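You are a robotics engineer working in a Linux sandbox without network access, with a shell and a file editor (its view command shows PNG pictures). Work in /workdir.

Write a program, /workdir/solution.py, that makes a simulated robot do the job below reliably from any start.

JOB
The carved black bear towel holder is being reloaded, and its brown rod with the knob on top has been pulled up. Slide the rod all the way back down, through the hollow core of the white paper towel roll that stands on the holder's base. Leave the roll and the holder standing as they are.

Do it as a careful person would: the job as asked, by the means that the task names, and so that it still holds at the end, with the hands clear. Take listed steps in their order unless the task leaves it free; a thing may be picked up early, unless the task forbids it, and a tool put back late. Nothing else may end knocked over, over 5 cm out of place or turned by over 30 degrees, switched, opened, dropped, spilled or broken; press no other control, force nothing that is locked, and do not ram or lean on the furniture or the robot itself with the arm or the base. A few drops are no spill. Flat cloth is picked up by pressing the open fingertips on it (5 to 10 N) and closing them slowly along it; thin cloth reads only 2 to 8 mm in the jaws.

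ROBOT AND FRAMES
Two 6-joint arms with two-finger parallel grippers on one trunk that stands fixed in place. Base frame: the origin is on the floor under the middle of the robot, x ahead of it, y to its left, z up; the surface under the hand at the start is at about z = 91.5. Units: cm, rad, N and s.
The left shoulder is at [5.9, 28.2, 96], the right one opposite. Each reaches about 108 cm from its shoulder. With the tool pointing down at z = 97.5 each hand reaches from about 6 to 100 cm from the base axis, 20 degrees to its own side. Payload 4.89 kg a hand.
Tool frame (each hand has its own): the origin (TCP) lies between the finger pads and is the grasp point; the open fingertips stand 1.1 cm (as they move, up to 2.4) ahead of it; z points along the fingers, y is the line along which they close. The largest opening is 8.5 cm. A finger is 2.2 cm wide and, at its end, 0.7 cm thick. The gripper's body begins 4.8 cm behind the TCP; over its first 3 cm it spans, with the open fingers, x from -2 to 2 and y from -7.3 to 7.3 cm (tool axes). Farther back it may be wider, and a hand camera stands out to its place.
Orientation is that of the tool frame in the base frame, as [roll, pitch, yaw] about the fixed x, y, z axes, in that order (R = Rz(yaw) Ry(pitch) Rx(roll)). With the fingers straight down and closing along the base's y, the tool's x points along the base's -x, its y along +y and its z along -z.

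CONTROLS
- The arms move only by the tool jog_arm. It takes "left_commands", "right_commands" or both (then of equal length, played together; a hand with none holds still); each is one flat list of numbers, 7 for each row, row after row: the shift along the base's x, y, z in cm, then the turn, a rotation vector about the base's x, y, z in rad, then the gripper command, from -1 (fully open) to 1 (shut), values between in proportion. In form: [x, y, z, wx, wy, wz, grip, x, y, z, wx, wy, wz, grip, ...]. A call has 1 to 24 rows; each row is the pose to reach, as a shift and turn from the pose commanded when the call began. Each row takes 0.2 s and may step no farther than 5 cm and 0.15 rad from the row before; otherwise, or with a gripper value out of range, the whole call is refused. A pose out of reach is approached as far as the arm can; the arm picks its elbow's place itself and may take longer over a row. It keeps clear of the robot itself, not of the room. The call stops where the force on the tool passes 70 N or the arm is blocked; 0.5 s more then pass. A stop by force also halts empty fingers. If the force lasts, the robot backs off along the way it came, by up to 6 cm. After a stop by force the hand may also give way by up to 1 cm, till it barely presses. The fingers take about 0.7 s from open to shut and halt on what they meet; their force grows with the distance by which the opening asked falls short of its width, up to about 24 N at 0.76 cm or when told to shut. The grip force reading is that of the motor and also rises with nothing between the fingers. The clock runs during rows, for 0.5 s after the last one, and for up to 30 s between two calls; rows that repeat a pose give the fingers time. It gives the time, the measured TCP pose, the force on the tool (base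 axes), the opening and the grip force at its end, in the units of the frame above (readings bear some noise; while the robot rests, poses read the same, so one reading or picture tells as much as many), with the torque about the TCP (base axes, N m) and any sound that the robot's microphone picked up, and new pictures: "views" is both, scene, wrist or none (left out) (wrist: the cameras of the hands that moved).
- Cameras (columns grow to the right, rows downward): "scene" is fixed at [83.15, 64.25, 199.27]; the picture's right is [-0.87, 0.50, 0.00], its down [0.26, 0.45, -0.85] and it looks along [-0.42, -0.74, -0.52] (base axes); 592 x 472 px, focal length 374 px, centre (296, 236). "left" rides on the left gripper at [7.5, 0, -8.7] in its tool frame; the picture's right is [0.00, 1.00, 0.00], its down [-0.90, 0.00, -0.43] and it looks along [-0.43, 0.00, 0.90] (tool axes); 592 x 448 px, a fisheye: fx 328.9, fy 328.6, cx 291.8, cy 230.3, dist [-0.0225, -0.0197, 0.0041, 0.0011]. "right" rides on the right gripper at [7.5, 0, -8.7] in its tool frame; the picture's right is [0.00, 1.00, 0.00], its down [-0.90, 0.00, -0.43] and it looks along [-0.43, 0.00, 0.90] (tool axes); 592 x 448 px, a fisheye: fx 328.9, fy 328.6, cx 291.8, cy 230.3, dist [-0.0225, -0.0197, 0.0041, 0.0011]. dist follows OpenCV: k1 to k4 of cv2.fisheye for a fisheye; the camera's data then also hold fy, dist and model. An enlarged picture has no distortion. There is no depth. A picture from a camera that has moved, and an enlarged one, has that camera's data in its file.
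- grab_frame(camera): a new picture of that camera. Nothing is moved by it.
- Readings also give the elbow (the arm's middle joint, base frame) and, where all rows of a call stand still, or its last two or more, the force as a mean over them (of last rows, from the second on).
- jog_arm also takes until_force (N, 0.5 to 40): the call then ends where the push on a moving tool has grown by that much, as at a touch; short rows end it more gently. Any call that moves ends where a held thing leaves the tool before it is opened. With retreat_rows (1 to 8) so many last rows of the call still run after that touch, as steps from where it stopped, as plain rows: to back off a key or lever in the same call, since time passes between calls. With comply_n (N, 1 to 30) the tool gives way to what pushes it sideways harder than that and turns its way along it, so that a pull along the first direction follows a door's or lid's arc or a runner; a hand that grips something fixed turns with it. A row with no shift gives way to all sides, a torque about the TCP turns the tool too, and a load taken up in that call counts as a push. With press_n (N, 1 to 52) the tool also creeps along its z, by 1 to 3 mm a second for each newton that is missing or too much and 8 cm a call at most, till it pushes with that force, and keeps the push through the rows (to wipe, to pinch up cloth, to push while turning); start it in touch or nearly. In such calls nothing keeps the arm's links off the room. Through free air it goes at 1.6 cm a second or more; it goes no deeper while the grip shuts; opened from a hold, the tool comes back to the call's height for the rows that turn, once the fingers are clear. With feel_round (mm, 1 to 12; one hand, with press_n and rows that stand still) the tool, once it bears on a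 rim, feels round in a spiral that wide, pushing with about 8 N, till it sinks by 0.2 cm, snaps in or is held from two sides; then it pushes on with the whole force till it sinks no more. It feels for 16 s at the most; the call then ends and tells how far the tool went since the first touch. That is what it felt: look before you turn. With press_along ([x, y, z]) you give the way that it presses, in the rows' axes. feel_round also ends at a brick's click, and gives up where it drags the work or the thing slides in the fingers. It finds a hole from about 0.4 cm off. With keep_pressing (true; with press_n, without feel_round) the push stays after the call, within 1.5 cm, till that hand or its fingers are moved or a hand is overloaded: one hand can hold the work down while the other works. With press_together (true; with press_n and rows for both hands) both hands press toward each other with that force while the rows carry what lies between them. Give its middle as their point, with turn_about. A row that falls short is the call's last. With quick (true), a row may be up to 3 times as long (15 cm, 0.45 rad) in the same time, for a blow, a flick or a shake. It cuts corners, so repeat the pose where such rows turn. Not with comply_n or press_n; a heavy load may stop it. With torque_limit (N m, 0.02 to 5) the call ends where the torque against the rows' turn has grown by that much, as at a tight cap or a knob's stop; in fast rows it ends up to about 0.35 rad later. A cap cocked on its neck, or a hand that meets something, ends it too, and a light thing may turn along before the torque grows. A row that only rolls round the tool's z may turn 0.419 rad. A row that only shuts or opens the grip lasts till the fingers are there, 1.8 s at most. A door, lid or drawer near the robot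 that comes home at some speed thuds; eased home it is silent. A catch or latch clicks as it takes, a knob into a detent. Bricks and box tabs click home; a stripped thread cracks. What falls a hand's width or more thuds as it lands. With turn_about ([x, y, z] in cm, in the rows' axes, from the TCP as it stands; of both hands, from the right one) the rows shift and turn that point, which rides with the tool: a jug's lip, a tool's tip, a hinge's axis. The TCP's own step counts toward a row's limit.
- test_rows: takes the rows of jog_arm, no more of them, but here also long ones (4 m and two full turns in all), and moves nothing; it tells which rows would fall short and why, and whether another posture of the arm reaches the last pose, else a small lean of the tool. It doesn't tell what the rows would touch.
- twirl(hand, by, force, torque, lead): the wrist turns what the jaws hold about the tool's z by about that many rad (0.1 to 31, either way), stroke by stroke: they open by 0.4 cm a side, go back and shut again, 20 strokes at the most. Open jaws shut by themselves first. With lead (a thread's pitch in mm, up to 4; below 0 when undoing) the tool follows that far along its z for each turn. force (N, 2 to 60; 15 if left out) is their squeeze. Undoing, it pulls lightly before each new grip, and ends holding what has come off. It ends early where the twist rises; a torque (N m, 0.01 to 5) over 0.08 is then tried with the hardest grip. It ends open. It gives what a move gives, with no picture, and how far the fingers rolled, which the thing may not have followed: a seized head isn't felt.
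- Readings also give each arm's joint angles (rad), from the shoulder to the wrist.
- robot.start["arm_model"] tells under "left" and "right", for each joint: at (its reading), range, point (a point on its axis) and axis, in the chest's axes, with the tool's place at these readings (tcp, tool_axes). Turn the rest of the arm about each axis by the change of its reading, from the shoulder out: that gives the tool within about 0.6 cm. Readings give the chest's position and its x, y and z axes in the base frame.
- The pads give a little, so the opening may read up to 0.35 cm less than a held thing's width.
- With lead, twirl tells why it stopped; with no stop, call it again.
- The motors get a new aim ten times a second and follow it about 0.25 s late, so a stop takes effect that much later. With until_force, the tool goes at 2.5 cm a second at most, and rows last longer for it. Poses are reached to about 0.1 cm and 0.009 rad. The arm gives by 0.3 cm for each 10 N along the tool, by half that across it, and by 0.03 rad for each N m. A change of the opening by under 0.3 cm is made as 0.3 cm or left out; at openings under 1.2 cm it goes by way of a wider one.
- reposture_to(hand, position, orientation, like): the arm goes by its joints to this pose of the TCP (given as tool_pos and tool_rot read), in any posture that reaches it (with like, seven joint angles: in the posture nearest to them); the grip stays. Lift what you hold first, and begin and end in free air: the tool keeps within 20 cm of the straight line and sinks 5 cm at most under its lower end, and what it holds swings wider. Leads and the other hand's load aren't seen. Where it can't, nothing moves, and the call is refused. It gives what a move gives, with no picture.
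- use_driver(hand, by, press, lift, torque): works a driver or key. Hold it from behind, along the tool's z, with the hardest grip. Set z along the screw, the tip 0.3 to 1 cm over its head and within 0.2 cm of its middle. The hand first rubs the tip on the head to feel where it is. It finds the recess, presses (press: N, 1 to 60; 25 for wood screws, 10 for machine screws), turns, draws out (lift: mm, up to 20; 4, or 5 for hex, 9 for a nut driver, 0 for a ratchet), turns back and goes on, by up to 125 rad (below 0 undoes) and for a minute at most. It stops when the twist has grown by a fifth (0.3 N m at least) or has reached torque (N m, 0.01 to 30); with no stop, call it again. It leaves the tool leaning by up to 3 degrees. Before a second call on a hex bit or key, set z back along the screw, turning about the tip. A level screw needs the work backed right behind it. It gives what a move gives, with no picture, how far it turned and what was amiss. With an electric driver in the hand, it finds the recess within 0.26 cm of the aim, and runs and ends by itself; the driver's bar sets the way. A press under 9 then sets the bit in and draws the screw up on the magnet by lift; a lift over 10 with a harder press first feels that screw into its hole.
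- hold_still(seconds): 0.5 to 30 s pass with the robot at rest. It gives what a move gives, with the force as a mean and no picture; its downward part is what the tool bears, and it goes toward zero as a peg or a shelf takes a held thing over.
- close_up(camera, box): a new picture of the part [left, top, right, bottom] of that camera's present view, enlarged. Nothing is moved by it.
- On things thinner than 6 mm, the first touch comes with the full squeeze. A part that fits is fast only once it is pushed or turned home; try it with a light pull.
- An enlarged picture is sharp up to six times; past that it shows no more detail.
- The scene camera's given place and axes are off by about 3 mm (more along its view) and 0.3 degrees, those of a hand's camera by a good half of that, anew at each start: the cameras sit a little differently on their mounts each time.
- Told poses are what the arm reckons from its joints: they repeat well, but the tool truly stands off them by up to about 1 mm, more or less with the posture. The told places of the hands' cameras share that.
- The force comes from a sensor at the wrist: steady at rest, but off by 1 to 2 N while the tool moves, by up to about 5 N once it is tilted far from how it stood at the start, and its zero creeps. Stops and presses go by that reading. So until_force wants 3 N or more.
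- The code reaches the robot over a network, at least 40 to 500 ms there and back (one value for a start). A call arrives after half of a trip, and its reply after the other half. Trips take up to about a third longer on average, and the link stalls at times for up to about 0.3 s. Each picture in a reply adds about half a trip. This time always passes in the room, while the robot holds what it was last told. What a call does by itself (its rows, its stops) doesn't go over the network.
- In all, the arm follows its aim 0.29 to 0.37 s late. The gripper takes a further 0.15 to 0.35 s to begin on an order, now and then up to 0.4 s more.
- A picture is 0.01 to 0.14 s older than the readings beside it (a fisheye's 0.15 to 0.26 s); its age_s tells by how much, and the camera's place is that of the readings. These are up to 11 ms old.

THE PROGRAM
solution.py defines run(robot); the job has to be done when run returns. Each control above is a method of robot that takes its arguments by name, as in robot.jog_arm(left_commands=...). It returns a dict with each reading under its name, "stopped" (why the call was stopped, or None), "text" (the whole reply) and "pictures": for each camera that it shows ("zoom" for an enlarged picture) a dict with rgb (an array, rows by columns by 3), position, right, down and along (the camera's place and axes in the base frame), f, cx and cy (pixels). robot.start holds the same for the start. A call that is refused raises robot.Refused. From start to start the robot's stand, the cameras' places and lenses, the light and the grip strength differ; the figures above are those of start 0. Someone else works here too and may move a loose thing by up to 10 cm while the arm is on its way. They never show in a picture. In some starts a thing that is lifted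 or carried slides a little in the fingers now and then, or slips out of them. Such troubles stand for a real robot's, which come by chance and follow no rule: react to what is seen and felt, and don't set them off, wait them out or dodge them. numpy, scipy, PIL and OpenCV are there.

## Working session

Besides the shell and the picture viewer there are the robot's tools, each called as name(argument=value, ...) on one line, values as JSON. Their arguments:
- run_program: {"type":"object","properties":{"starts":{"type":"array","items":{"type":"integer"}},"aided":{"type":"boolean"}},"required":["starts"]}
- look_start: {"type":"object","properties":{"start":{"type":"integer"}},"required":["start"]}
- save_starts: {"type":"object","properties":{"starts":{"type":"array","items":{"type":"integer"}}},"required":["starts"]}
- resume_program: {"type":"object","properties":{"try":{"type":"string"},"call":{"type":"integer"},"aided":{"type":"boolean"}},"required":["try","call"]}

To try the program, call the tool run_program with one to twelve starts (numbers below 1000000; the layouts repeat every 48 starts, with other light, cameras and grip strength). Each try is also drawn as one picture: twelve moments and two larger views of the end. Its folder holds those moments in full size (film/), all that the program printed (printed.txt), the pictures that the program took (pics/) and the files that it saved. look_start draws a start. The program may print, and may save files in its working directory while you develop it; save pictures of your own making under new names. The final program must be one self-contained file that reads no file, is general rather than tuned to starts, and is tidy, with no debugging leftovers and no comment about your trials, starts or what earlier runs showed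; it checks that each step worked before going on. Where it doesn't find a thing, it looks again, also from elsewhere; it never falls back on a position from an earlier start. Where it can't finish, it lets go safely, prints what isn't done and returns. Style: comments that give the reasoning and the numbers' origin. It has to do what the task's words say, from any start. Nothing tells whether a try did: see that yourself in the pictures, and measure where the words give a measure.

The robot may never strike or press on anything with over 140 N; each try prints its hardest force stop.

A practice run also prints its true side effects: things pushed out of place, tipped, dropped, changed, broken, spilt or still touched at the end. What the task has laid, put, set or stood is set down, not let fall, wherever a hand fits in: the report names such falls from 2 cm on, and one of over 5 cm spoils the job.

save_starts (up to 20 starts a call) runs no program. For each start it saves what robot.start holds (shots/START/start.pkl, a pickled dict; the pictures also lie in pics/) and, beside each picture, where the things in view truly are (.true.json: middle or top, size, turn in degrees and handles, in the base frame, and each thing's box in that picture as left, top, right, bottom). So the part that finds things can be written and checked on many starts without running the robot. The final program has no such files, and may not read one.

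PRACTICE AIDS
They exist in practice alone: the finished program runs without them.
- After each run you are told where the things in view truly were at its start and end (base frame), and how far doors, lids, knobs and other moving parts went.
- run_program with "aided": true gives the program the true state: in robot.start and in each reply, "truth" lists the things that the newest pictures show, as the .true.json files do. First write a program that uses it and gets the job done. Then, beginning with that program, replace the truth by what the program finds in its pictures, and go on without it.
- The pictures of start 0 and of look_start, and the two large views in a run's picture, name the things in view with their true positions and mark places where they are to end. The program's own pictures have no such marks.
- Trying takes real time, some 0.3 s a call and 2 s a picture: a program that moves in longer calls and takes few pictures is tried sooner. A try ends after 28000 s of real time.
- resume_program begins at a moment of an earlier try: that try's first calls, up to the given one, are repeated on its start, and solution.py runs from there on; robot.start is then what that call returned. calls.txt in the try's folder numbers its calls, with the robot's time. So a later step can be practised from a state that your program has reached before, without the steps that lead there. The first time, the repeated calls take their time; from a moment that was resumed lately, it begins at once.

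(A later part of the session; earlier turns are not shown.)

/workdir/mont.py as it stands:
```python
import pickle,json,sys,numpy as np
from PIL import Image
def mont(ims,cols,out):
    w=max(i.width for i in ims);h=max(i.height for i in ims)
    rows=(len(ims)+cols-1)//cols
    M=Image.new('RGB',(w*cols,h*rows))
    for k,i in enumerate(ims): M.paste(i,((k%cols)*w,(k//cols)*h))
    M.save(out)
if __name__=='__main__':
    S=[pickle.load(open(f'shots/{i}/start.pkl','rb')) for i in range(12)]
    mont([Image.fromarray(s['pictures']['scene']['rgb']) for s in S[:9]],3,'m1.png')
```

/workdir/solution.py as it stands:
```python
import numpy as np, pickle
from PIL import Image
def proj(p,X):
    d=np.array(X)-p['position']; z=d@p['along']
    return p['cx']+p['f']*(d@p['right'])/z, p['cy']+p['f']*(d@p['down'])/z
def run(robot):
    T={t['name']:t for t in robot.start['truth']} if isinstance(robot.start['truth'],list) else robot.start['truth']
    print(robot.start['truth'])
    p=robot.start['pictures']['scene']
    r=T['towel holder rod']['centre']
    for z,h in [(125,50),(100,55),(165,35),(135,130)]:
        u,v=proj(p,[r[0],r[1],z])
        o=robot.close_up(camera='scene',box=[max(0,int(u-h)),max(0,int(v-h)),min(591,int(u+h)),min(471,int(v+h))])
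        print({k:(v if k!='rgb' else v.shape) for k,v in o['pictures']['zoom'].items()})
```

run_program(starts=[3,8,2], aided=true)

```text
start 3: the program ran to its end; ended at 1 s after 4 calls; force stops 0; side effects: none; picture: runs/004_start3/film.png
truly, at the start (base frame, cm): towel holder rod middle [51.5, 2.2, 149.0], slid to 30.91 (shut 0.0, open 31.0); paper towel roll middle [46.7, 1.0, 107.4], turned -90.0 degrees; wooden match middle [66.4, -28.3, 97.7], turned 153.0 degrees; carved bear towel holder middle [56.2, 1.0, 120.6], turned -90.0 degrees; wooden match middle [66.4, -29.7, 97.7], turned -153.0 degrees; wooden match middle [67.5, -27.6, 97.7], turned 90.0 degrees; wooden match middle [67.5, -30.4, 97.7], turned -90.0 degrees; wooden match middle [68.6, -28.3, 97.7], turned 27.0 degrees; wooden match middle [68.6, -29.7, 97.7], turned -27.0 degrees; glass baking dish middle [70.5, 30.5, 99.5], turned -90.0 degrees; ice cream scoop middle [70.5, 30.5, 98.5], turned -90.0 degrees; small matchbox middle [66.5, -39.3, 96.7], turned -90.0 degrees; small matchbox tray middle [66.5, -39.3, 96.5], slid to 0.0 (shut 0.0, open 3.8); match holder middle [67.5, -29.0, 95.6], turned -90.0 degrees; large matchbox middle [65.5, -39.5, 93.9], turned -90.0 degrees; large matchbox tray middle [65.5, -39.5, 93.3], slid to 0.0 (shut 0.0, open 7.7)
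truly, at the end (base frame, cm): towel holder rod middle [51.5, 2.2, 149.0], slid to 30.91 (shut 0.0, open 31.0); paper towel roll middle [46.7, 1.0, 107.4], turned -90.0 degrees; wooden match middle [66.4, -28.3, 97.7], turned 153.0 degrees; carved bear towel holder middle [56.2, 1.0, 120.6], turned -90.0 degrees; wooden match middle [66.4, -29.7, 97.7], turned -153.0 degrees; wooden match middle [67.5, -27.6, 97.7], turned 90.0 degrees; wooden match middle [67.5, -30.4, 97.7], turned -90.0 degrees; wooden match middle [68.6, -28.3, 97.7], turned 27.0 degrees; wooden match middle [68.6, -29.7, 97.7], turned -27.0 degrees; glass baking dish middle [70.5, 30.5, 99.5], turned -90.0 degrees; ice cream scoop middle [70.5, 30.5, 98.5], turned -90.0 degrees; small matchbox middle [66.5, -39.3, 96.7], turned -90.0 degrees; small matchbox tray middle [66.5, -39.3, 96.5], slid to 0.0 (shut 0.0, open 3.8); match holder middle [67.5, -29.0, 95.6], turned -90.0 degrees; large matchbox middle [65.5, -39.5, 93.9], turned -90.0 degrees; large matchbox tray middle [65.5, -39.5, 93.3], slid to 0.0 (shut 0.0, open 7.7)
truly, parts that move: towel holder rod slides from 0 (shut) to 310 (open) mm: 309.1 at the start, 309.1 to 309.1 on the way, 309.1 at the end; small matchbox tray slides from 0 (shut) to 38 (open) mm: 0 at the start, 0 to 0 on the way, 0 at the end; large matchbox tray slides from 0 (shut) to 77 (open) mm: 0 at the start, 0 to 0 on the way, 0 at the end
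 97.7], 'size': [0.3, 0.3, 6.6], 'yaw': -90.0, 'tilt': 14, 'foot_top_z': [94.5, 101.0]}, {'name': 'wooden match', 'centre': [68.6, -28.3, 97.7], 'size': [0.3, 0.3, 6.6], 'yaw': 27.0, 'tilt': 13, 'foot_top_z': [94.5, 101.0]}, {'name': 'wooden match', 'centre': [68.6, -29.7, 97.7], 'size': [0.3, 0.3, 6.6], 'yaw': -27.0, 'tilt': 13, 'foot_top_z': [94.5, 101.0]}, {'name': 'glass baking dish', 'centre': [70.5, 30.5, 99.5], 'size': [25.0, 17.0, 6.0], 'yaw': -90.0, 'tilt': 0, 'foot_top_z': [96.5, 102.5]}, {'name': 'ice cream scoop', 'centre': [70.5, 30.5, 98.5], 'size': [19.5, 5.0, 5.0], 'yaw': -90.0, 'tilt': 6, 'foot_top_z': [95.1, 102.0]}, {'name': 'small matchbox', 'centre': [66.5, -39.3, 96.7], 'size': [3.8, 5.5, 1.6], 'yaw': -90.0, 'tilt': 0, 'foot_top_z': [95.9, 97.5]}, {'name': 'small matchbox tray', 'centre': [66.5, -39.3, 96.5], 'handles': [[63.8, -39.3, 96.7]], 'moves': 'slides', 'axis': [-1.0, 0.0, 0.0], 'now': 0.0, 'shut_open': [0.0, 3.8]}, {'name': 'match holder', 'centre': [67.5, -29.0, 95.6], 'size': [6.2, 6.2, 8.3], 'yaw': -90.0, 'tilt': 0, 'foot_top_z': [91.5, 99.8]}, {'name': 'large matchbox', 'centre': [65.5, -39.5, 93.9], 'size': [6.0, 11.0, 4.0], 'yaw': -90.0, 'tilt': 0, 'foot_top_z': [91.9, 95.9]}, {'name': 'large matchbox tray', 'centre': [65.5, -39.5, 93.3], 'handles': [[60.0, -39.5, 93.9]], 'moves': 'slides', 'axis': [-1.0, 0.0, 0.0], 'now': 0.0, 'shut_open': [0.0, 7.7]}]
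{'position': array([ 2.0000e-01, -4.4560e+01,  2.1777e+02]), 'right': array([ 0.7738, -0.6335,  0.    ]), 'down': array([-0.41  , -0.5008, -0.7623]), 'along': array([ 0.4829,  0.5898, -0.6472]), 'f': 2356.7, 'cx': 88.3, 'cy': -311.5, 'age_s': 0.073, 'rgb': (472, 592, 3)}
{'position': array([ 2.0000e-01, -4.4560e+01,  2.1777e+02]), 'right': array([ 0.7738, -0.6335,  0.    ]), 'down': array([-0.41  , -0.5008, -0.7623]), 'along': array([ 0.4829,  0.5898, -0.6472]), 'f': 2142.5, 'cx': 128.7, 'cy': -519.2, 'age_s': 0.127, 'rgb': (472, 592, 3)}
{'position': array([ 2.0000e-01, -4.4560e+01,  2.1777e+02]), 'right': array([ 0.7738, -0.6335,  0.    ]), 'down': array([-0.41  , -0.5008, -0.7623]), 'along': array([ 0.4829,  0.5898, -0.6472]), 'f': 3366.8, 'cx': -95.1, 'cy': 404.6, 'age_s': 0.123, 'rgb': (472, 592, 3)}
{'position': array([ 2.0000e-01, -4.4560e+01,  2.1777e+02]), 'right': array([ 0.7738, -0.6335,  0.    ]), 'down': array([-0.41  , -0.5008, -0.7623]), 'along': array([ 0.4829,  0.5898, -0.6472]), 'f': 906.4, 'cx': 210.7, 'cy': 78.1, 'age_s': 0.062, 'rgb': (472, 592, 3)}

start 8: the program ran to its end; ended at 2 s after 4 calls; force stops 0; side effects: none; picture: runs/004_start8/film.png
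truly, at the start (base frame, cm): towel holder rod middle [51.5, 2.2, 149.0], slid to 30.91 (shut 0.0, open 31.0); paper towel roll middle [46.7, 1.0, 107.4], turned -90.0 degrees; wooden match middle [66.4, -28.3, 97.7], turned 153.0 degrees; carved bear towel holder middle [56.2, 1.0, 120.6], turned -90.0 degrees; wooden match middle [66.4, -29.7, 97.7], turned -153.0 degrees; wooden match middle [67.5, -27.6, 97.7], turned 90.0 degrees; wooden match middle [67.5, -30.4, 97.7], turned -90.0 degrees; wooden match middle [68.6, -28.3, 97.7], turned 27.0 degrees; wooden match middle [68.6, -29.7, 97.7], turned -27.0 degrees; glass baking dish middle [70.5, 30.5, 99.5], turned -90.0 degrees; ice cream scoop middle [70.5, 30.5, 98.5], turned -90.0 degrees; small matchbox middle [66.5, -39.3, 96.7], turned -90.0 degrees; small matchbox tray middle [66.5, -39.3, 96.5], slid to 0.0 (shut 0.0, open 3.8); match holder middle [67.5, -29.0, 95.6], turned -90.0 degrees; large matchbox middle [65.5, -39.5, 93.9], turned -90.0 degrees; large matchbox tray middle [65.5, -39.5, 93.3], slid to 0.0 (shut 0.0, open 7.7)
truly, at the end (base frame, cm): towel holder rod middle [51.5, 2.2, 149.0], slid to 30.91 (shut 0.0, open 31.0); paper towel roll middle [46.7, 1.0, 107.4], turned -90.0 degrees; wooden match middle [66.4, -28.3, 97.7], turned 153.0 degrees; carved bear towel holder middle [56.2, 1.0, 120.6], turned -90.0 degrees; wooden match middle [66.4, -29.7, 97.7], turned -153.0 degrees; wooden match middle [67.5, -27.6, 97.7], turned 90.0 degrees; wooden match middle [67.5, -30.4, 97.7], turned -90.0 degrees; wooden match middle [68.6, -28.3, 97.7], turned 27.0 degrees; wooden match middle [68.6, -29.7, 97.7], turned -27.0 degrees; glass baking dish middle [70.5, 30.5, 99.5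], turned -90.0 degrees; ice cream scoop middle [70.5, 30.5, 98.5], turned -90.0 degrees; small matchbox middle [66.5, -39.3, 96.7], turned -90.0 degrees; small matchbox tray middle [66.5, -39.3, 96.5], slid to 0.0 (shut 0.0, open 3.8); match holder middle [67.5, -29.0, 95.6], turned -90.0 degrees; large matchbox middle [65.5, -39.5, 93.9], turned -90.0 degrees; large matchbox tray middle [65.5, -39.5, 93.3], slid to 0.0 (shut 0.0, open 7.7)
truly, parts that move: towel holder rod slides from 0 (shut) to 310 (open) mm: 309.1 at the start, 309.1 to 309.1 on the way, 309.1 at the end; small matchbox tray slides from 0 (shut) to 38 (open) mm: 0 at the start, 0 to 0 on the way, 0 at the end; large matchbox tray slides from 0 (shut) to 77 (open) mm: 0 at the start, 0 to 0 on the way, 0 at the end
5, 101.0]}, {'name': 'wooden match', 'centre': [67.5, -30.4, 97.7], 'size': [0.3, 0.3, 6.6], 'yaw': -90.0, 'tilt': 14, 'foot_top_z': [94.5, 101.0]}, {'name': 'wooden match', 'centre': [68.6, -28.3, 97.7], 'size': [0.3, 0.3, 6.6], 'yaw': 27.0, 'tilt': 13, 'foot_top_z': [94.5, 101.0]}, {'name': 'wooden match', 'centre': [68.6, -29.7, 97.7], 'size': [0.3, 0.3, 6.6], 'yaw': -27.0, 'tilt': 13, 'foot_top_z': [94.5, 101.0]}, {'name': 'glass baking dish', 'centre': [70.5, 30.5, 99.5], 'size': [25.0, 17.0, 6.0], 'yaw': -90.0, 'tilt': 0, 'foot_top_z': [96.5, 102.5]}, {'name': 'ice cream scoop', 'centre': [70.5, 30.5, 98.5], 'size': [19.5, 5.0, 5.0], 'yaw': -90.0, 'tilt': 6, 'foot_top_z': [95.1, 102.0]}, {'name': 'small matchbox', 'centre': [66.5, -39.3, 96.7], 'size': [3.8, 5.5, 1.6], 'yaw': -90.0, 'tilt': 0, 'foot_top_z': [95.9, 97.5]}, {'name': 'small matchbox tray', 'centre': [66.5, -39.3, 96.5], 'handles': [[63.8, -39.3, 96.7]], 'moves': 'slides', 'axis': [-1.0, 0.0, 0.0], 'now': 0.0, 'shut_open':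 [0.0, 3.8]}, {'name': 'match holder', 'centre': [67.5, -29.0, 95.6], 'size': [6.2, 6.2, 8.3], 'yaw': -90.0, 'tilt': 0, 'foot_top_z': [91.5, 99.8]}, {'name': 'large matchbox', 'centre': [65.5, -39.5, 93.9], 'size': [6.0, 11.0, 4.0], 'yaw': -90.0, 'tilt': 0, 'foot_top_z': [91.9, 95.9]}, {'name': 'large matchbox tray', 'centre': [65.5, -39.5, 93.3], 'handles': [[60.0, -39.5, 93.9]], 'moves': 'slides', 'axis': [-1.0, 0.0, 0.0], 'now': 0.0, 'shut_open': [0.0, 7.7]}]
{'position': array([ 16.84,  49.16, 221.97]), 'right': array([-0.9082, -0.4186,  0.    ]), 'down': array([-0.2997,  0.6501, -0.6982]), 'along': array([ 0.2923, -0.6341, -0.7159]), 'f': 2588.4, 'cx': 579.2, 'cy': -396.5, 'age_s': 0.11, 'rgb': (472, 592, 3)}
{'position': array([ 16.84,  49.16, 221.97]), 'right': array([-0.9082, -0.4186,  0.    ]), 'down': array([-0.2997,  0.6501, -0.6982]), 'along': array([ 0.2923, -0.6341, -0.7159]), 'f': 2588.4, 'cx': 536.7, 'cy': -637.2, 'age_s': 0.087, 'rgb': (472, 592, 3)}
{'position': array([ 16.84,  49.16, 221.97]), 'right': array([-0.9082, -0.4186,  0.    ]), 'down': array([-0.2997,  0.6501, -0.6982]), 'along': array([ 0.2923, -0.6341, -0.7159]), 'f': 3697.7, 'cx': 842.2, 'cy': 289.9, 'age_s': 0.095, 'rgb': (472, 592, 3)}
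{'position': array([ 16.84,  49.16, 221.97]), 'right': array([-0.9082, -0.4186,  0.    ]), 'down': array([-0.2997,  0.6501, -0.6982]), 'along': array([ 0.2923, -0.6341, -0.7159]), 'f': 999.4, 'cx': 412.6, 'cy': 43.7, 'age_s': 0.116, 'rgb': (472, 592, 3)}

start 2: the program ran to its end; ended at 2 s after 4 calls; force stops 0; side effects: none; picture: runs/004_start2/film.png
truly, at the start (base frame, cm): towel holder rod middle [61.5, -2.8, 149.0], slid to 30.91 (shut 0.0, open 31.0); paper towel roll middle [56.7, -4.0, 107.4], turned -90.0 degrees; carved bear towel holder middle [66.2, -4.0, 120.6], turned -90.0 degrees; wooden match middle [78.6, -33.3, 97.7], turned 27.0 degrees; wooden match middle [78.6, -34.7, 97.7], turned -27.0 degrees; ice cream scoop middle [80.5, 25.5, 98.5], turned -90.0 degrees; glass baking dish middle [80.5, 25.5, 99.5], turned -90.0 degrees; match holder middle [77.5, -34.0, 95.6], turned -90.0 degrees; small matchbox middle [76.5, -44.3, 96.7], turned -90.0 degrees; large matchbox middle [75.5, -44.5, 93.9], turned -90.0 degrees; large matchbox tray middle [75.5, -44.5, 93.3], slid to 0.0 (shut 0.0, open 7.7); dish rack middle [83.5, 30.5, 99.3], turned -90.0 degrees; iron dish middle [75.5, -44.5, 92.2], turned -90.0 degrees; whistling kettle lid middle [90.0, -27.5, 105.0], turned -82.0 degrees; utensil cup middle [85.0, 46.0, 101.7], turned -90.0 degrees; whistling kettle middle [89.8, -26.2, 102.3], turned -82.0 degrees
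truly, at the end (base frame, cm): towel holder rod middle [61.5, -2.8, 149.0], slid to 30.91 (shut 0.0, open 31.0); paper towel roll middle [56.7, -4.0, 107.4], turned -90.0 degrees; carved bear towel holder middle [66.2, -4.0, 120.6], turned -90.0 degrees; wooden match middle [78.6, -33.3, 97.7], turned 27.0 degrees; wooden match middle [78.6, -34.7, 97.7], turned -27.0 degrees; ice cream scoop middle [80.5, 25.5, 98.5], turned -90.0 degrees; glass baking dish middle [80.5, 25.5, 99.5], turned -90.0 degrees; match holder middle [77.5, -34.0, 95.6], turned -90.0 degrees; small matchbox middle [76.5, -44.3, 96.7], turned -90.0 degrees; large matchbox middle [75.5, -44.5, 93.9], turned -90.0 degrees; large matchbox tray middle [75.5, -44.5, 93.3], slid to 0.0 (shut 0.0, open 7.7); dish rack middle [83.5, 30.5, 99.3], turned -90.0 degrees; iron dish middle [75.5, -44.5, 92.2], turned -90.0 degrees; whistling kettle lid middle [90.0, -27.5, 105.0], turned -82.0 degrees; utensil cup middle [85.0, 46.0, 101.7], turned -90.0 degrees; whistling kettle middle [89.8, -26.2, 102.3], turned -82.0 degrees
truly, parts that move: towel holder rod slides from 0 (shut) to 310 (open) mm: 309.1 at the start, 309.1 to 309.1 on the way, 309.1 at the end; large matchbox tray slides from 0 (shut) to 77 (open) mm: 0 at the start, 0 to 0 on the way, 0 at the end
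.0, 'tilt': 6, 'foot_top_z': [95.1, 102.0]}, {'name': 'glass baking dish', 'centre': [80.5, 25.5, 99.5], 'size': [25.0, 17.0, 6.0], 'yaw': -90.0, 'tilt': 0, 'foot_top_z': [96.5, 102.5]}, {'name': 'match holder', 'centre': [77.5, -34.0, 95.6], 'size': [6.2, 6.2, 8.3], 'yaw': -90.0, 'tilt': 0, 'foot_top_z': [91.5, 99.8]}, {'name': 'small matchbox', 'centre': [76.5, -44.3, 96.7], 'size': [3.8, 5.5, 1.6], 'yaw': -90.0, 'tilt': 0, 'foot_top_z': [95.9, 97.5]}, {'name': 'large matchbox', 'centre': [75.5, -44.5, 93.9], 'size': [6.0, 11.0, 4.0], 'yaw': -90.0, 'tilt': 0, 'foot_top_z': [91.9, 95.9]}, {'name': 'large matchbox tray', 'centre': [75.5, -44.5, 93.3], 'handles': [[70.0, -44.5, 93.9]], 'moves': 'slides', 'axis': [-1.0, 0.0, 0.0], 'now': 0.0, 'shut_open': [0.0, 7.7]}, {'name': 'dish rack', 'centre': [83.5, 30.5, 99.3], 'size': [47.1, 33.6, 15.7], 'yaw': -90.0, 'tilt': 0, 'foot_top_z': [91.5, 107.2]}, {'name': 'iron dish', 'centre': [75.5, -44.5, 92.2], 'size': [7.5, 12.5, 1.4], 'yaw': -90.0, 'tilt': 0, 'foot_top_z': [91.5, 92.9]}, {'name': 'whistling kettle lid', 'centre': [90.0, -27.5, 105.0], 'size': [9.2, 9.2, 4.5], 'yaw': -82.0, 'tilt': 0, 'foot_top_z': [102.7, 107.2]}, {'name': 'utensil cup', 'centre': [85.0, 46.0, 101.7], 'size': [7.0, 13.0, 10.5], 'yaw': -90.0, 'tilt': 0, 'foot_top_z': [96.5, 107.0]}, {'name': 'whistling kettle', 'centre': [89.8, -26.2, 102.3], 'size': [26.2, 20.0, 21.6], 'yaw': -82.0, 'tilt': 0, 'foot_top_z': [91.5, 113.1]}]
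{'position': array([ 74.23,  70.08, 200.39]), 'right': array([-0.9472,  0.3207,  0.    ]), 'down': array([ 0.1501,  0.4433, -0.8837]), 'along': array([-0.2834, -0.837 , -0.468 ]), 'f': 2168.5, 'cx': 546.2, 'cy': -467.3, 'age_s': 0.104, 'rgb': (472, 592, 3)}
{'position': array([ 74.23,  70.08, 200.39]), 'right': array([-0.9472,  0.3207,  0.    ]), 'down': array([ 0.1501,  0.4433, -0.8837]), 'along': array([-0.2834, -0.837 , -0.468 ]), 'f': 2472.5, 'cx': 548.9, 'cy': -798.1, 'age_s': 0.088, 'rgb': (472, 592, 3)}
{'position': array([ 74.23,  70.08, 200.39]), 'right': array([-0.9472,  0.3207,  0.    ]), 'down': array([ 0.1501,  0.4433, -0.8837]), 'along': array([-0.2834, -0.837 , -0.468 ]), 'f': 3097.8, 'cx': 734.3, 'cy': 350.6, 'age_s': 0.062, 'rgb': (472, 592, 3)}
{'position': array([ 74.23,  70.08, 200.39]), 'right': array([-0.9472,  0.3207,  0.    ]), 'down': array([ 0.1501,  0.4433, -0.8837]), 'along': array([-0.2834, -0.837 , -0.468 ]), 'f': 860.5, 'cx': 399.0, 'cy': 31.8, 'age_s': 0.103, 'rgb': (472, 592, 3)}
```

```bash
cd /workdir; ls runs/004_start3 runs/004_start3/*/; python3 -c "
from mont import *
import glob
ims=[]
for s in [3,8,2]:
    f=sorted(glob.glob(f'runs/004_start{s}/pics/*zoom*.png'))
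    ims+=[Image.open(x) for x in f[:3]]
mont(ims,3,'m1.png')
"
```

```text
runs/004_start3:
calls.txt
film
film.png
pics
printed.txt
solution.py

runs/004_start3/film/:
00_0s.png
01_0s.png
02_0s.png
03_0s.png
04_0s.png
05_0s.png
06_1s.png
07_1s.png
08_1s.png
09_1s.png
10_1s.png
11_1s.png

runs/004_start3/pics/:
000_left.json
000_left.png
000_right.json
000_right.png
000_scene.json
000_scene.png
001_zoom.json
001_zoom.png
002_zoom.json
002_zoom.png
003_zoom.json
003_zoom.png
004_zoom.json
004_zoom.png
```

View /workdir/m1.png

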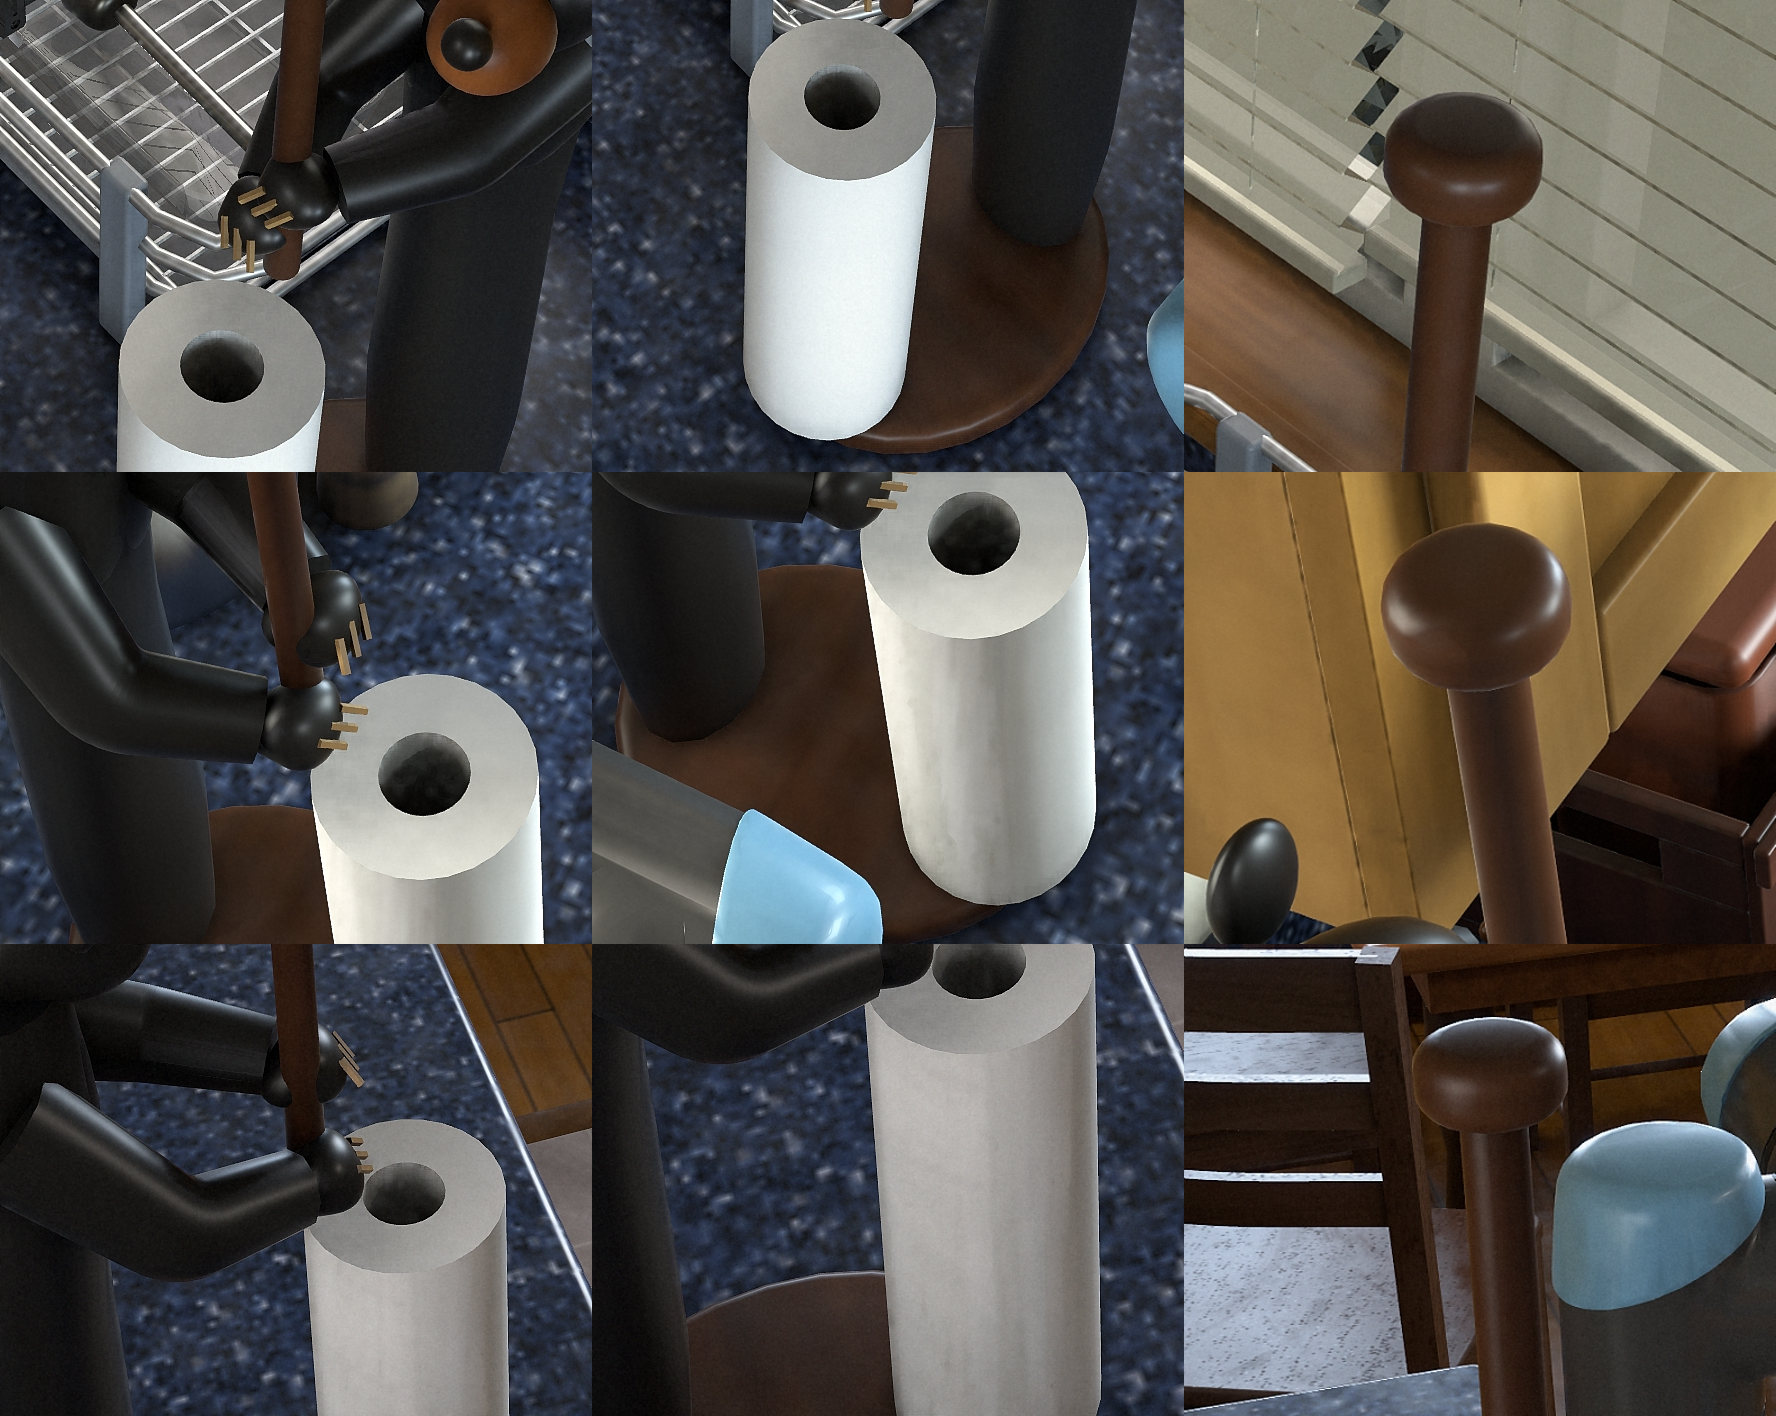

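```bash
cd /workdir; cat > kin.py <<'E'
import numpy as np, pickle
from scipy.spatial.transform import Rotation as Rot
from scipy.optimize import least_squares
S0=pickle.load(open('/workdir/shots/0/start.pkl','rb'))
def fk(hand,q,S=S0):
    m=S['arm_model'][hand]
    R=np.eye(3);t=np.array([0,0,96.0]);pts=[]
    for i in range(7):
        p=np.array(m['point'][i]);pts.append(R@p+t)
        a=np.array(m['axis'][i])
        if np.linalg.norm(a)<.5: continue
        Ri=Rot.from_rotvec(a/np.linalg.norm(a)*(q[i]-m['at'][i])).as_matrix()
        t=t+R@(p-Ri@p);R=R@Ri
    return R@np.array(m['tcp'])+t,R@np.array(m['tool_axes']).T,np.array(pts)
def tool(yaw,dip):
    z=np.array([np.cos(yaw)*np.cos(dip),np.sin(yaw)*np.cos(dip),-np.sin(dip)])
    y=np.array([-np.sin(yaw),np.cos(yaw),0]);return np.c_[np.cross(y,z),y,z]
def ik(hand,p,R,q0=None):
    q0=np.array(S0['arm_model'][hand]['at']) if q0 is None else q0
    def f(q):
        a,b,_=fk(hand,q);return np.r_[a-p,20*Rot.from_matrix(b@R.T).as_rotvec(),1e-3*(q-q0)]
    r=least_squares(f,q0);return r.x,np.linalg.norm(r.fun[:6])
if __name__=='__main__':
    np.set_printoptions(precision=2,suppress=True,linewidth=150)
    d=np.radians
    for name,h,p,yaw,dip in [('push','right',[40,0,97.5],14,50),('push','right',[57,-3,97.5],14,50),('push','left',[40,0,97.5],14,50),
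       ('knob','right',[61.5,2.2,168],20,0),('knob','right',[61.5,2.2,168],20,10),('knob','right',[61.5,2.2,168],20,20),('knob','left',[61.5,-2.8,168],-20,0),('knob','left',[61.5,-2.8,168],-20,10),('knob','left',[51.5,2.2,137],-20,0),
       ('view','right',[32,-22,140],45,30),('view','left',[32,22,140],-45,30),('view','left',[50,30,140],-85,30)]:
        q,e=ik(h,np.array(p),tool(d(yaw),d(dip)));print(name,h,p,yaw,dip,'err %.2f'%e,q);print('    ',fk(h,q)[2][3:].tolist().__repr__()[:0],fk(h,q)[2][3:].round(0).tolist())
E
python3 kin.py
```

```text
push right [40, 0, 97.5] 14 50 err 0.00 [ 0.79  0.12 -0.    2.25  2.99  1.91  0.44]
      [[9.0, -38.0, 138.0], [28.0, -18.0, 110.0], [19.0, -10.0, 110.0], [31.0, -2.0, 108.0]]
push right [57, -3, 97.5] 14 50 err 0.00 [0.51 0.29 0.   2.04 3.01 1.74 0.2 ]
      [[16.0, -35.0, 137.0], [41.0, -22.0, 110.0], [35.0, -11.0, 110.0], [48.0, -5.0, 108.0]]
push left [40, 0, 97.5] 14 50 err 0.00 [ 0.9   0.19 -0.    2.07  2.59  2.2   1.04]
      [[10.0, 35.0, 138.0], [29.0, 12.0, 113.0], [19.0, 4.0, 113.0], [31.0, -2.0, 108.0]]
knob right [61.5, 2.2, 168] 20 0 err 0.00 [ 0.55  0.34  0.    0.63  2.55  1.77 -0.  ]
      [[18.0, -34.0, 136.0], [45.0, -17.0, 158.0], [39.0, -6.0, 158.0], [48.0, -3.0, 168.0]]
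knob right [61.5, 2.2, 168] 20 10 err 0.00 [0.55 0.42 0.   0.37 2.18 1.77 0.04]
      [[21.0, -32.0, 135.0], [44.0, -18.0, 162.0], [38.0, -7.0, 162.0], [48.0, -3.0, 170.0]]
knob right [61.5, 2.2, 168] 20 20 err 1.39 [ 0.54  0.57  0.   -0.    1.83  1.74  0.06]
      [[25.0, -30.0, 132.0], [43.0, -19.0, 165.0], [37.0, -8.0, 165.0], [48.0, -3.0, 171.0]]
knob left [61.5, -2.8, 168] -20 0 err 0.00 [ 0.56  0.36 -0.    0.61  2.54  1.78 -0.  ]
      [[18.0, 33.0, 136.0], [46.0, 16.0, 158.0], [39.0, 5.0, 158.0], [48.0, 2.0, 168.0]]
knob left [61.5, -2.8, 168] -20 10 err 0.00 [0.56 0.45 0.   0.33 2.17 1.78 0.04]
      [[21.0, 32.0, 134.0], [44.0, 17.0, 162.0], [38.0, 6.0, 162.0], [48.0, 2.0, 170.0]]
knob left [51.5, 2.2, 137] -20 0 err 0.00 [ 0.59 -0.02 -0.    1.89  3.44  1.82 -0.  ]
      [[5.0, 42.0, 138.0], [36.0, 21.0, 127.0], [29.0, 10.0, 127.0], [38.0, 7.0, 137.0]]
view right [32, -22, 140] 45 30 err 0.88 [-1.16 -0.8   0.    1.4   0.04  0.66 -2.23]
      [[-6.0, -14.0, 126.0], [3.0, -34.0, 158.0], [15.0, -29.0, 158.0], [24.0, -30.0, 147.0]]
view left [32, 22, 140] -45 30 err 0.88 [-1.16 -0.8  -0.    1.4   0.04  0.66 -2.23]
      [[-6.0, 14.0, 126.0], [3.0, 34.0, 158.0], [15.0, 29.0, 158.0], [24.0, 30.0, 147.0]]
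view left [50, 30, 140] -85 30 err 0.00 [-0.52 -0.03 -0.    1.08  0.42  0.67 -2.32]
      [[5.0, 41.0, 138.0], [35.0, 58.0, 158.0], [41.0, 47.0, 158.0], [49.0, 42.0, 147.0]]
```

```bash
cd /workdir; cat > base.py <<'E'
import numpy as np, pickle
from scipy.spatial.transform import Rotation as Rot
rad=np.radians
def tool(yaw,dip):
    z=np.array([np.cos(yaw)*np.cos(dip),np.sin(yaw)*np.cos(dip),-np.sin(dip)])
    y=np.array([-np.sin(yaw),np.cos(yaw),0]);return np.c_[np.cross(y,z),y,z]
class Bot:
    def __init__(s,robot):
        s.r=robot;s.last=dict(robot.start);s.grip={'left':-1,'right':-1}
    def pose(s,h):
        return np.array(s.last[h+'_tool_pos']),Rot.from_euler('xyz',s.last[h+'_tool_rot']).as_matrix()
    def move(s,goals,step=4.0,turn=0.12,**kw):
        plan={};n=1
        for h,(p,R) in goals.items():
            p0,R0=s.pose(h);d=np.array(p)-p0;w=Rot.from_matrix(R@R0.T).as_rotvec()
            plan[h]=(d,w);n=max(n,int(np.ceil(np.linalg.norm(d)/step)),int(np.ceil(np.linalg.norm(w)/turn)))
        assert n<=24,n
        c={h+'_commands':[float(x) for k in range(1,n+1) for x in (*(d*k/n),*(w*k/n),s.grip[h])] for h,(d,w) in plan.items()}
        o=s.r.jog_arm(**c,**kw);s.last.update(o)
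        print('move',{h:(o[h+'_tool_pos'],o[h+'_wrist_force'],o[h+'_joint angles'],o[h+'_gripper_width']) for h in goals},o['stopped'],o['time'])
        return o
    def truth(s):
        return {t['name']:t for t in s.last['truth']}
E
cat base.py > solution.py; cat >> solution.py <<'E'
def run(robot):
    b=Bot(robot)
    for z,dip,yaw in [(132,45,50),(145,15,55),(150,45,55)]:
        o=b.move({'left':([46,29,z],tool(rad(-yaw),rad(dip))),'right':([46,-29,z],tool(rad(yaw),rad(dip)))},views='both')
        print({k:v['centre'] for k,v in b.truth().items() if 'towel' in k})
E
```

```text
(no output)
```

run_program(starts=[3], aided=true)

```text
start 3: the program ran to its end; ended at 7 s after 3 calls; force stops 0; side effects: none; picture: runs/005_start3/film.png
truly, at the start (base frame, cm): towel holder rod middle [51.5, 2.2, 149.0], slid to 30.91 (shut 0.0, open 31.0); paper towel roll middle [46.7, 1.0, 107.4], turned -90.0 degrees; wooden match middle [66.4, -28.3, 97.7], turned 153.0 degrees; carved bear towel holder middle [56.2, 1.0, 120.6], turned -90.0 degrees; wooden match middle [66.4, -29.7, 97.7], turned -153.0 degrees; wooden match middle [67.5, -27.6, 97.7], turned 90.0 degrees; wooden match middle [67.5, -30.4, 97.7], turned -90.0 degrees; wooden match middle [68.6, -28.3, 97.7], turned 27.0 degrees; wooden match middle [68.6, -29.7, 97.7], turned -27.0 degrees; glass baking dish middle [70.5, 30.5, 99.5], turned -90.0 degrees; ice cream scoop middle [70.5, 30.5, 98.5], turned -90.0 degrees; small matchbox middle [66.5, -39.3, 96.7], turned -90.0 degrees; small matchbox tray middle [66.5, -39.3, 96.5], slid to 0.0 (shut 0.0, open 3.8); match holder middle [67.5, -29.0, 95.6], turned -90.0 degrees; large matchbox middle [65.5, -39.5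, 93.9], turned -90.0 degrees; large matchbox tray middle [65.5, -39.5, 93.3], slid to 0.0 (shut 0.0, open 7.7)
truly, at the end (base frame, cm): towel holder rod middle [51.5, 2.2, 149.0], slid to 30.91 (shut 0.0, open 31.0); paper towel roll middle [46.7, 1.0, 107.4], turned -90.0 degrees; cup cabinet left door middle [63.2, -37.0, 177.7], turned to 0.0 degrees (shut 0.0, open 105.0); carved bear towel holder middle [56.2, 1.0, 120.6], turned -90.0 degrees
truly, parts that move: towel holder rod slides from 0 (shut) to 310 (open) mm: 309.1 at the start, 309.1 to 309.1 on the way, 309.1 at the end; small matchbox tray slides from 0 (shut) to 38 (open) mm: 0 at the start, 0 to 0 on the way, 0 at the end; large matchbox tray slides from 0 (shut) to 77 (open) mm: 0 at the start, 0 to 0 on the way, 0 at the end; cup cabinet left door turns from 0 (shut) to 105 (open) degrees: 0 at the start, 0 to 0 on the way, 0 at the end
move {'left': ([45.97, 28.98, 132.05], [2.1, 0.3, 0.3], [-0.487, -0.511, 0.0, 1.719, 1.417, 0.805, -1.274], 8.52), 'right': ([46.04, -28.97, 132.03], [-0.7, -1.0, 1.1], [-0.482, -0.508, 0.0, 1.717, 1.421, 0.808, -1.271], 8.52)} None 2.7
{'towel holder rod': [51.5, 2.2, 149.0], 'paper towel roll': [46.7, 1.0, 107.4], 'carved bear towel holder': [56.2, 1.0, 120.6]}
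move {'left': ([45.98, 29.04, 144.99], [2.6, 0.8, 1.5], [-0.742, -0.449, 0.0, 1.447, 0.564, 0.291, -2.025], 8.52), 'right': ([45.99, -29.1, 145.01], [-1.6, -1.9, 0.2], [-0.745, -0.447, 0.0, 1.445, 0.557, 0.293, -2.028], 8.52)} None 4.6
{'towel holder rod': [51.5, 2.2, 149.0], 'paper towel roll': [46.7, 1.0, 107.4], 'carved bear towel holder': [56.2, 1.0, 120.6]}
move {'left': ([46.01, 28.92, 149.95], [1.6, 0.5, 0.5], [-0.49, -0.229, 0.0, 0.983, 0.871, 0.794, -1.401], 8.52), 'right': ([45.98, -28.91, 149.97], [-0.8, -1.7, 1.1], [-0.494, -0.232, 0.0, 0.99, 0.871, 0.787, -1.407], 8.52)} None 6.5
{'towel holder rod': [51.5, 2.2, 149.0], 'paper towel roll': [46.7, 1.0, 107.4], 'carved bear towel holder': [56.2, 1.0, 120.6]}
```

```bash
cd /workdir; ls runs/005_start3/pics; python3 -c "
from mont import *
ims=[]
for c in ['left','right','scene']:
  for k in [1,2,3]:
    i=Image.open(f'runs/005_start3/pics/00{k}_{c}.png')
    ims.append(i.rotate(180) if c!='scene' else i)
mont(ims,3,'m1.png')
"
```

```text
000_left.json
000_left.png
000_right.json
000_right.png
000_scene.json
000_scene.png
001_left.json
001_left.png
001_right.json
001_right.png
001_scene.json
001_scene.png
002_left.json
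002_left.png
002_right.json
002_right.png
002_scene.json
002_scene.png
003_left.json
003_left.png
003_right.json
003_right.png
003_scene.json
003_scene.png
```

View /workdir/m1.png

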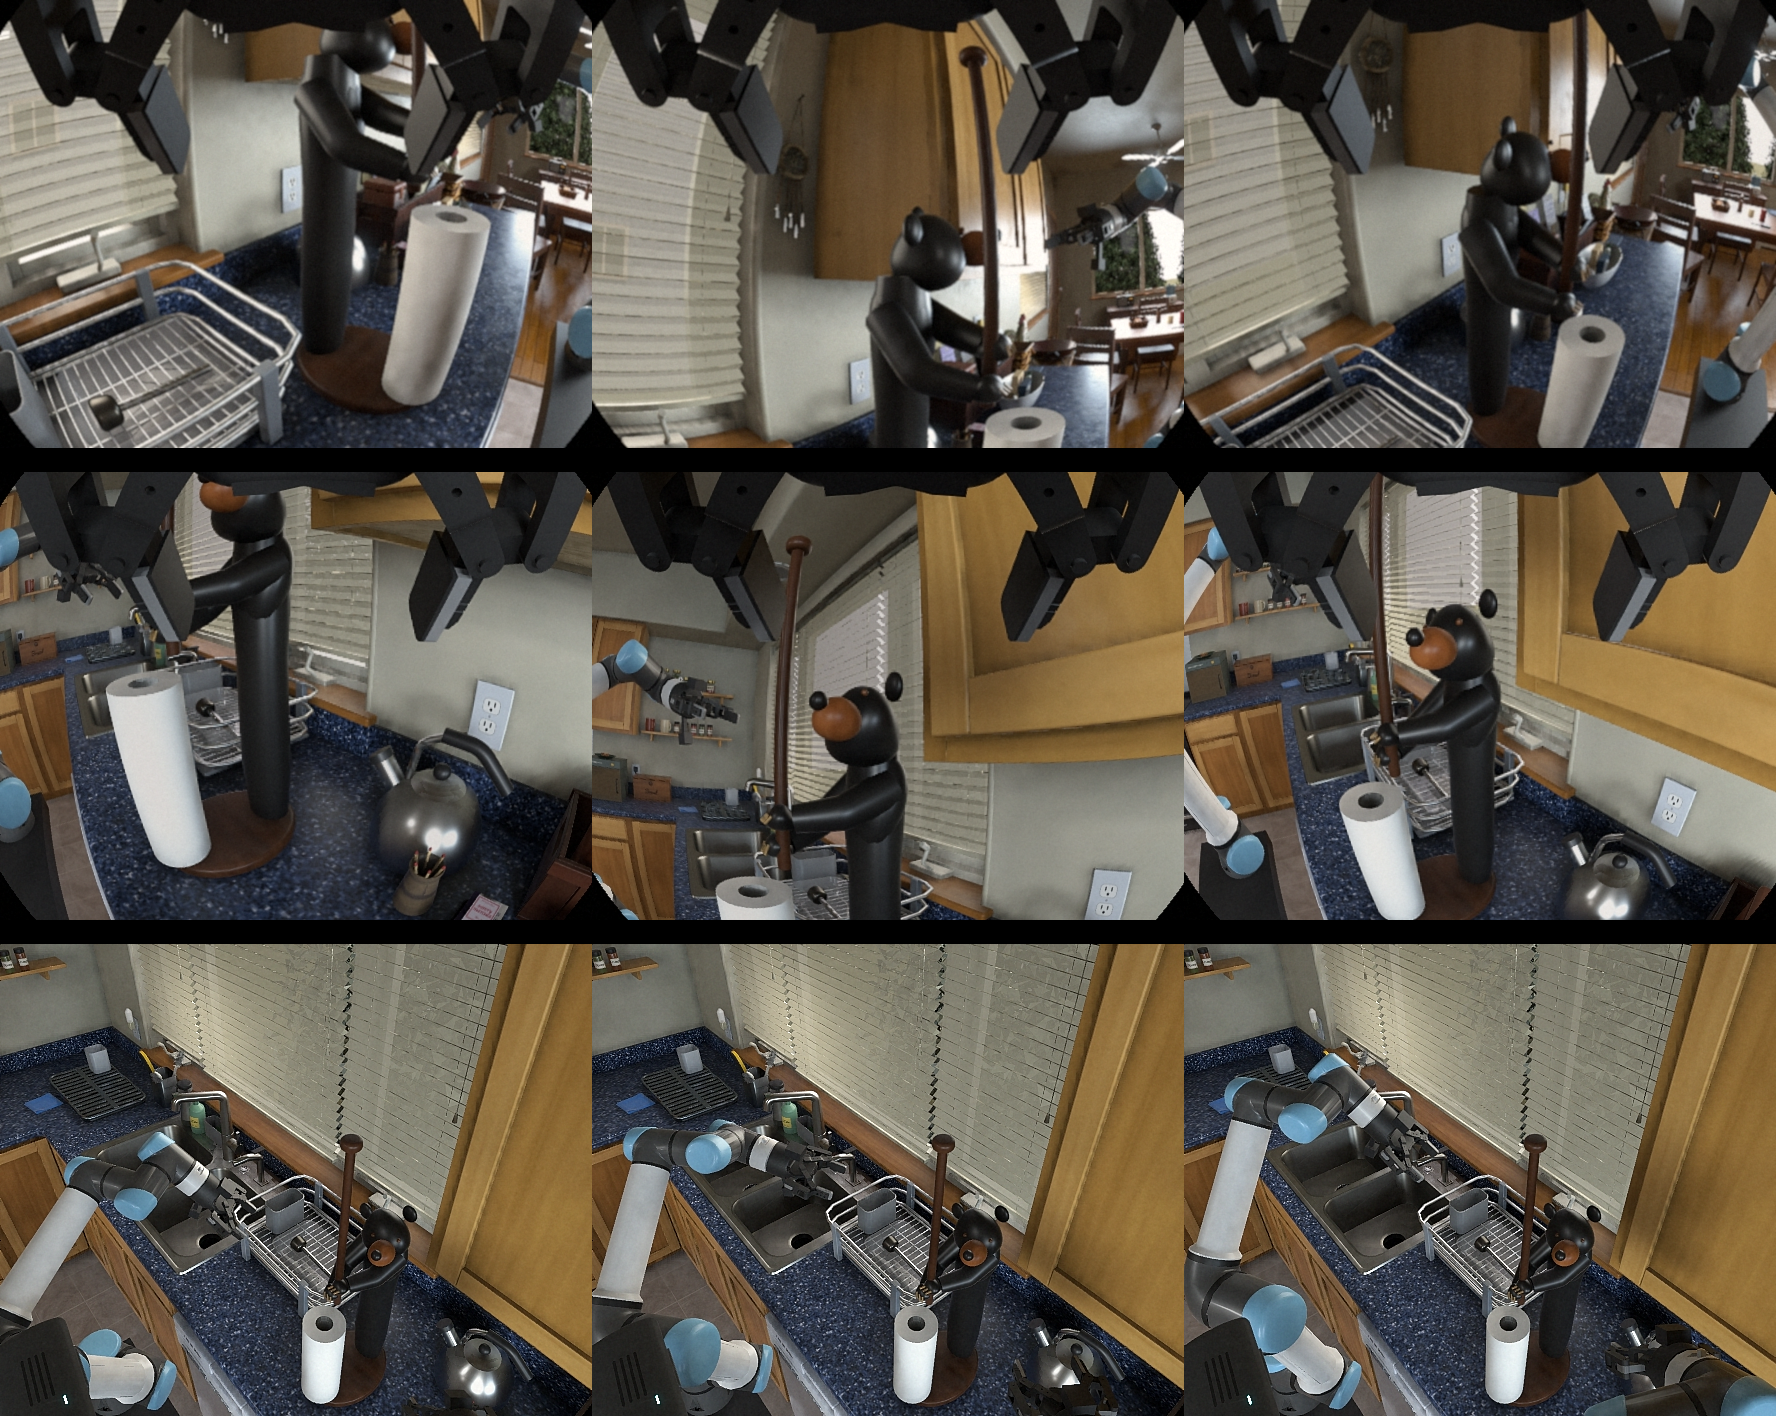

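```bash
cd /workdir; cat > geo.py <<'E'
import numpy as np, json, cv2
from PIL import Image
def load(path):
    p=json.load(open(path+'.json'));p={k:(np.array(v) if isinstance(v,list) else v) for k,v in p.items()}
    p['rgb']=np.array(Image.open(path+'.png').convert('RGB'));return p
def proj(p,X):
    d=np.asarray(X,float)-p['position'];x=d@p['right'];y=d@p['down'];z=d@p['along']
    if p.get('model')=='fisheye':
        r=np.hypot(x,y)+1e-9;t=np.arctan2(r,z);k=p['dist'];t2=t*t
        s=t*(1+t2*(k[0]+t2*(k[1]+t2*(k[2]+t2*k[3]))))/r
        return np.stack([p['cx']+p['f']*s*x,p['cy']+p['fy']*s*y],-1)
    return np.stack([p['cx']+p['f']*x/z,p['cy']+p.get('fy',p['f'])*y/z],-1)
def ortho(p,c,span=(24,90),zc=135,res=0.1):
    # picture of the upright plane through c facing the camera
    d=np.r_[c[0]-p['position'][0],c[1]-p['position'][1],0];d/=np.linalg.norm(d)
    e=np.array([d[1],-d[0],0])
    a=np.arange(-span[0]/2,span[0]/2,res);z=np.arange(zc+span[1]/2,zc-span[1]/2,-res)
    X=np.r_[c[0],c[1],0]+a[None,:,None]*e+z[:,None,None]*np.array([0,0,1.])
    uv=proj(p,X).astype(np.float32)
    im=cv2.remap(p['rgb'],uv[...,0],uv[...,1],cv2.INTER_CUBIC)
    return im,a,z
E
python3 -c "
from geo import *
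from mont import mont
ims=[]
for n in ['002_left','003_left','002_right','003_right','001_right','003_scene']:
    p=load('runs/005_start3/pics/'+n)
    im,a,z=ortho(p,[51.5,2.2],span=(24,60),zc=143,res=0.07)
    im=im.copy()
    for zz in range(115,175,5):
        r=int(np.argmin(abs(z-zz)));cv2.line(im,(0,r),(40,r),(0,255,0),1);cv2.putText(im,str(zz),(0,r-2),0,0.4,(0,255,0));cv2.line(im,(len(a)//2-4,r),(len(a)//2+4,r),(0,255,0),1);cv2.line(im,(len(a)//2,r-4),(len(a)//2,r+4),(0,255,0),1)
    ims.append(Image.fromarray(im))
mont(ims,6,'m1.png')
"
```

```text
(no output)
```

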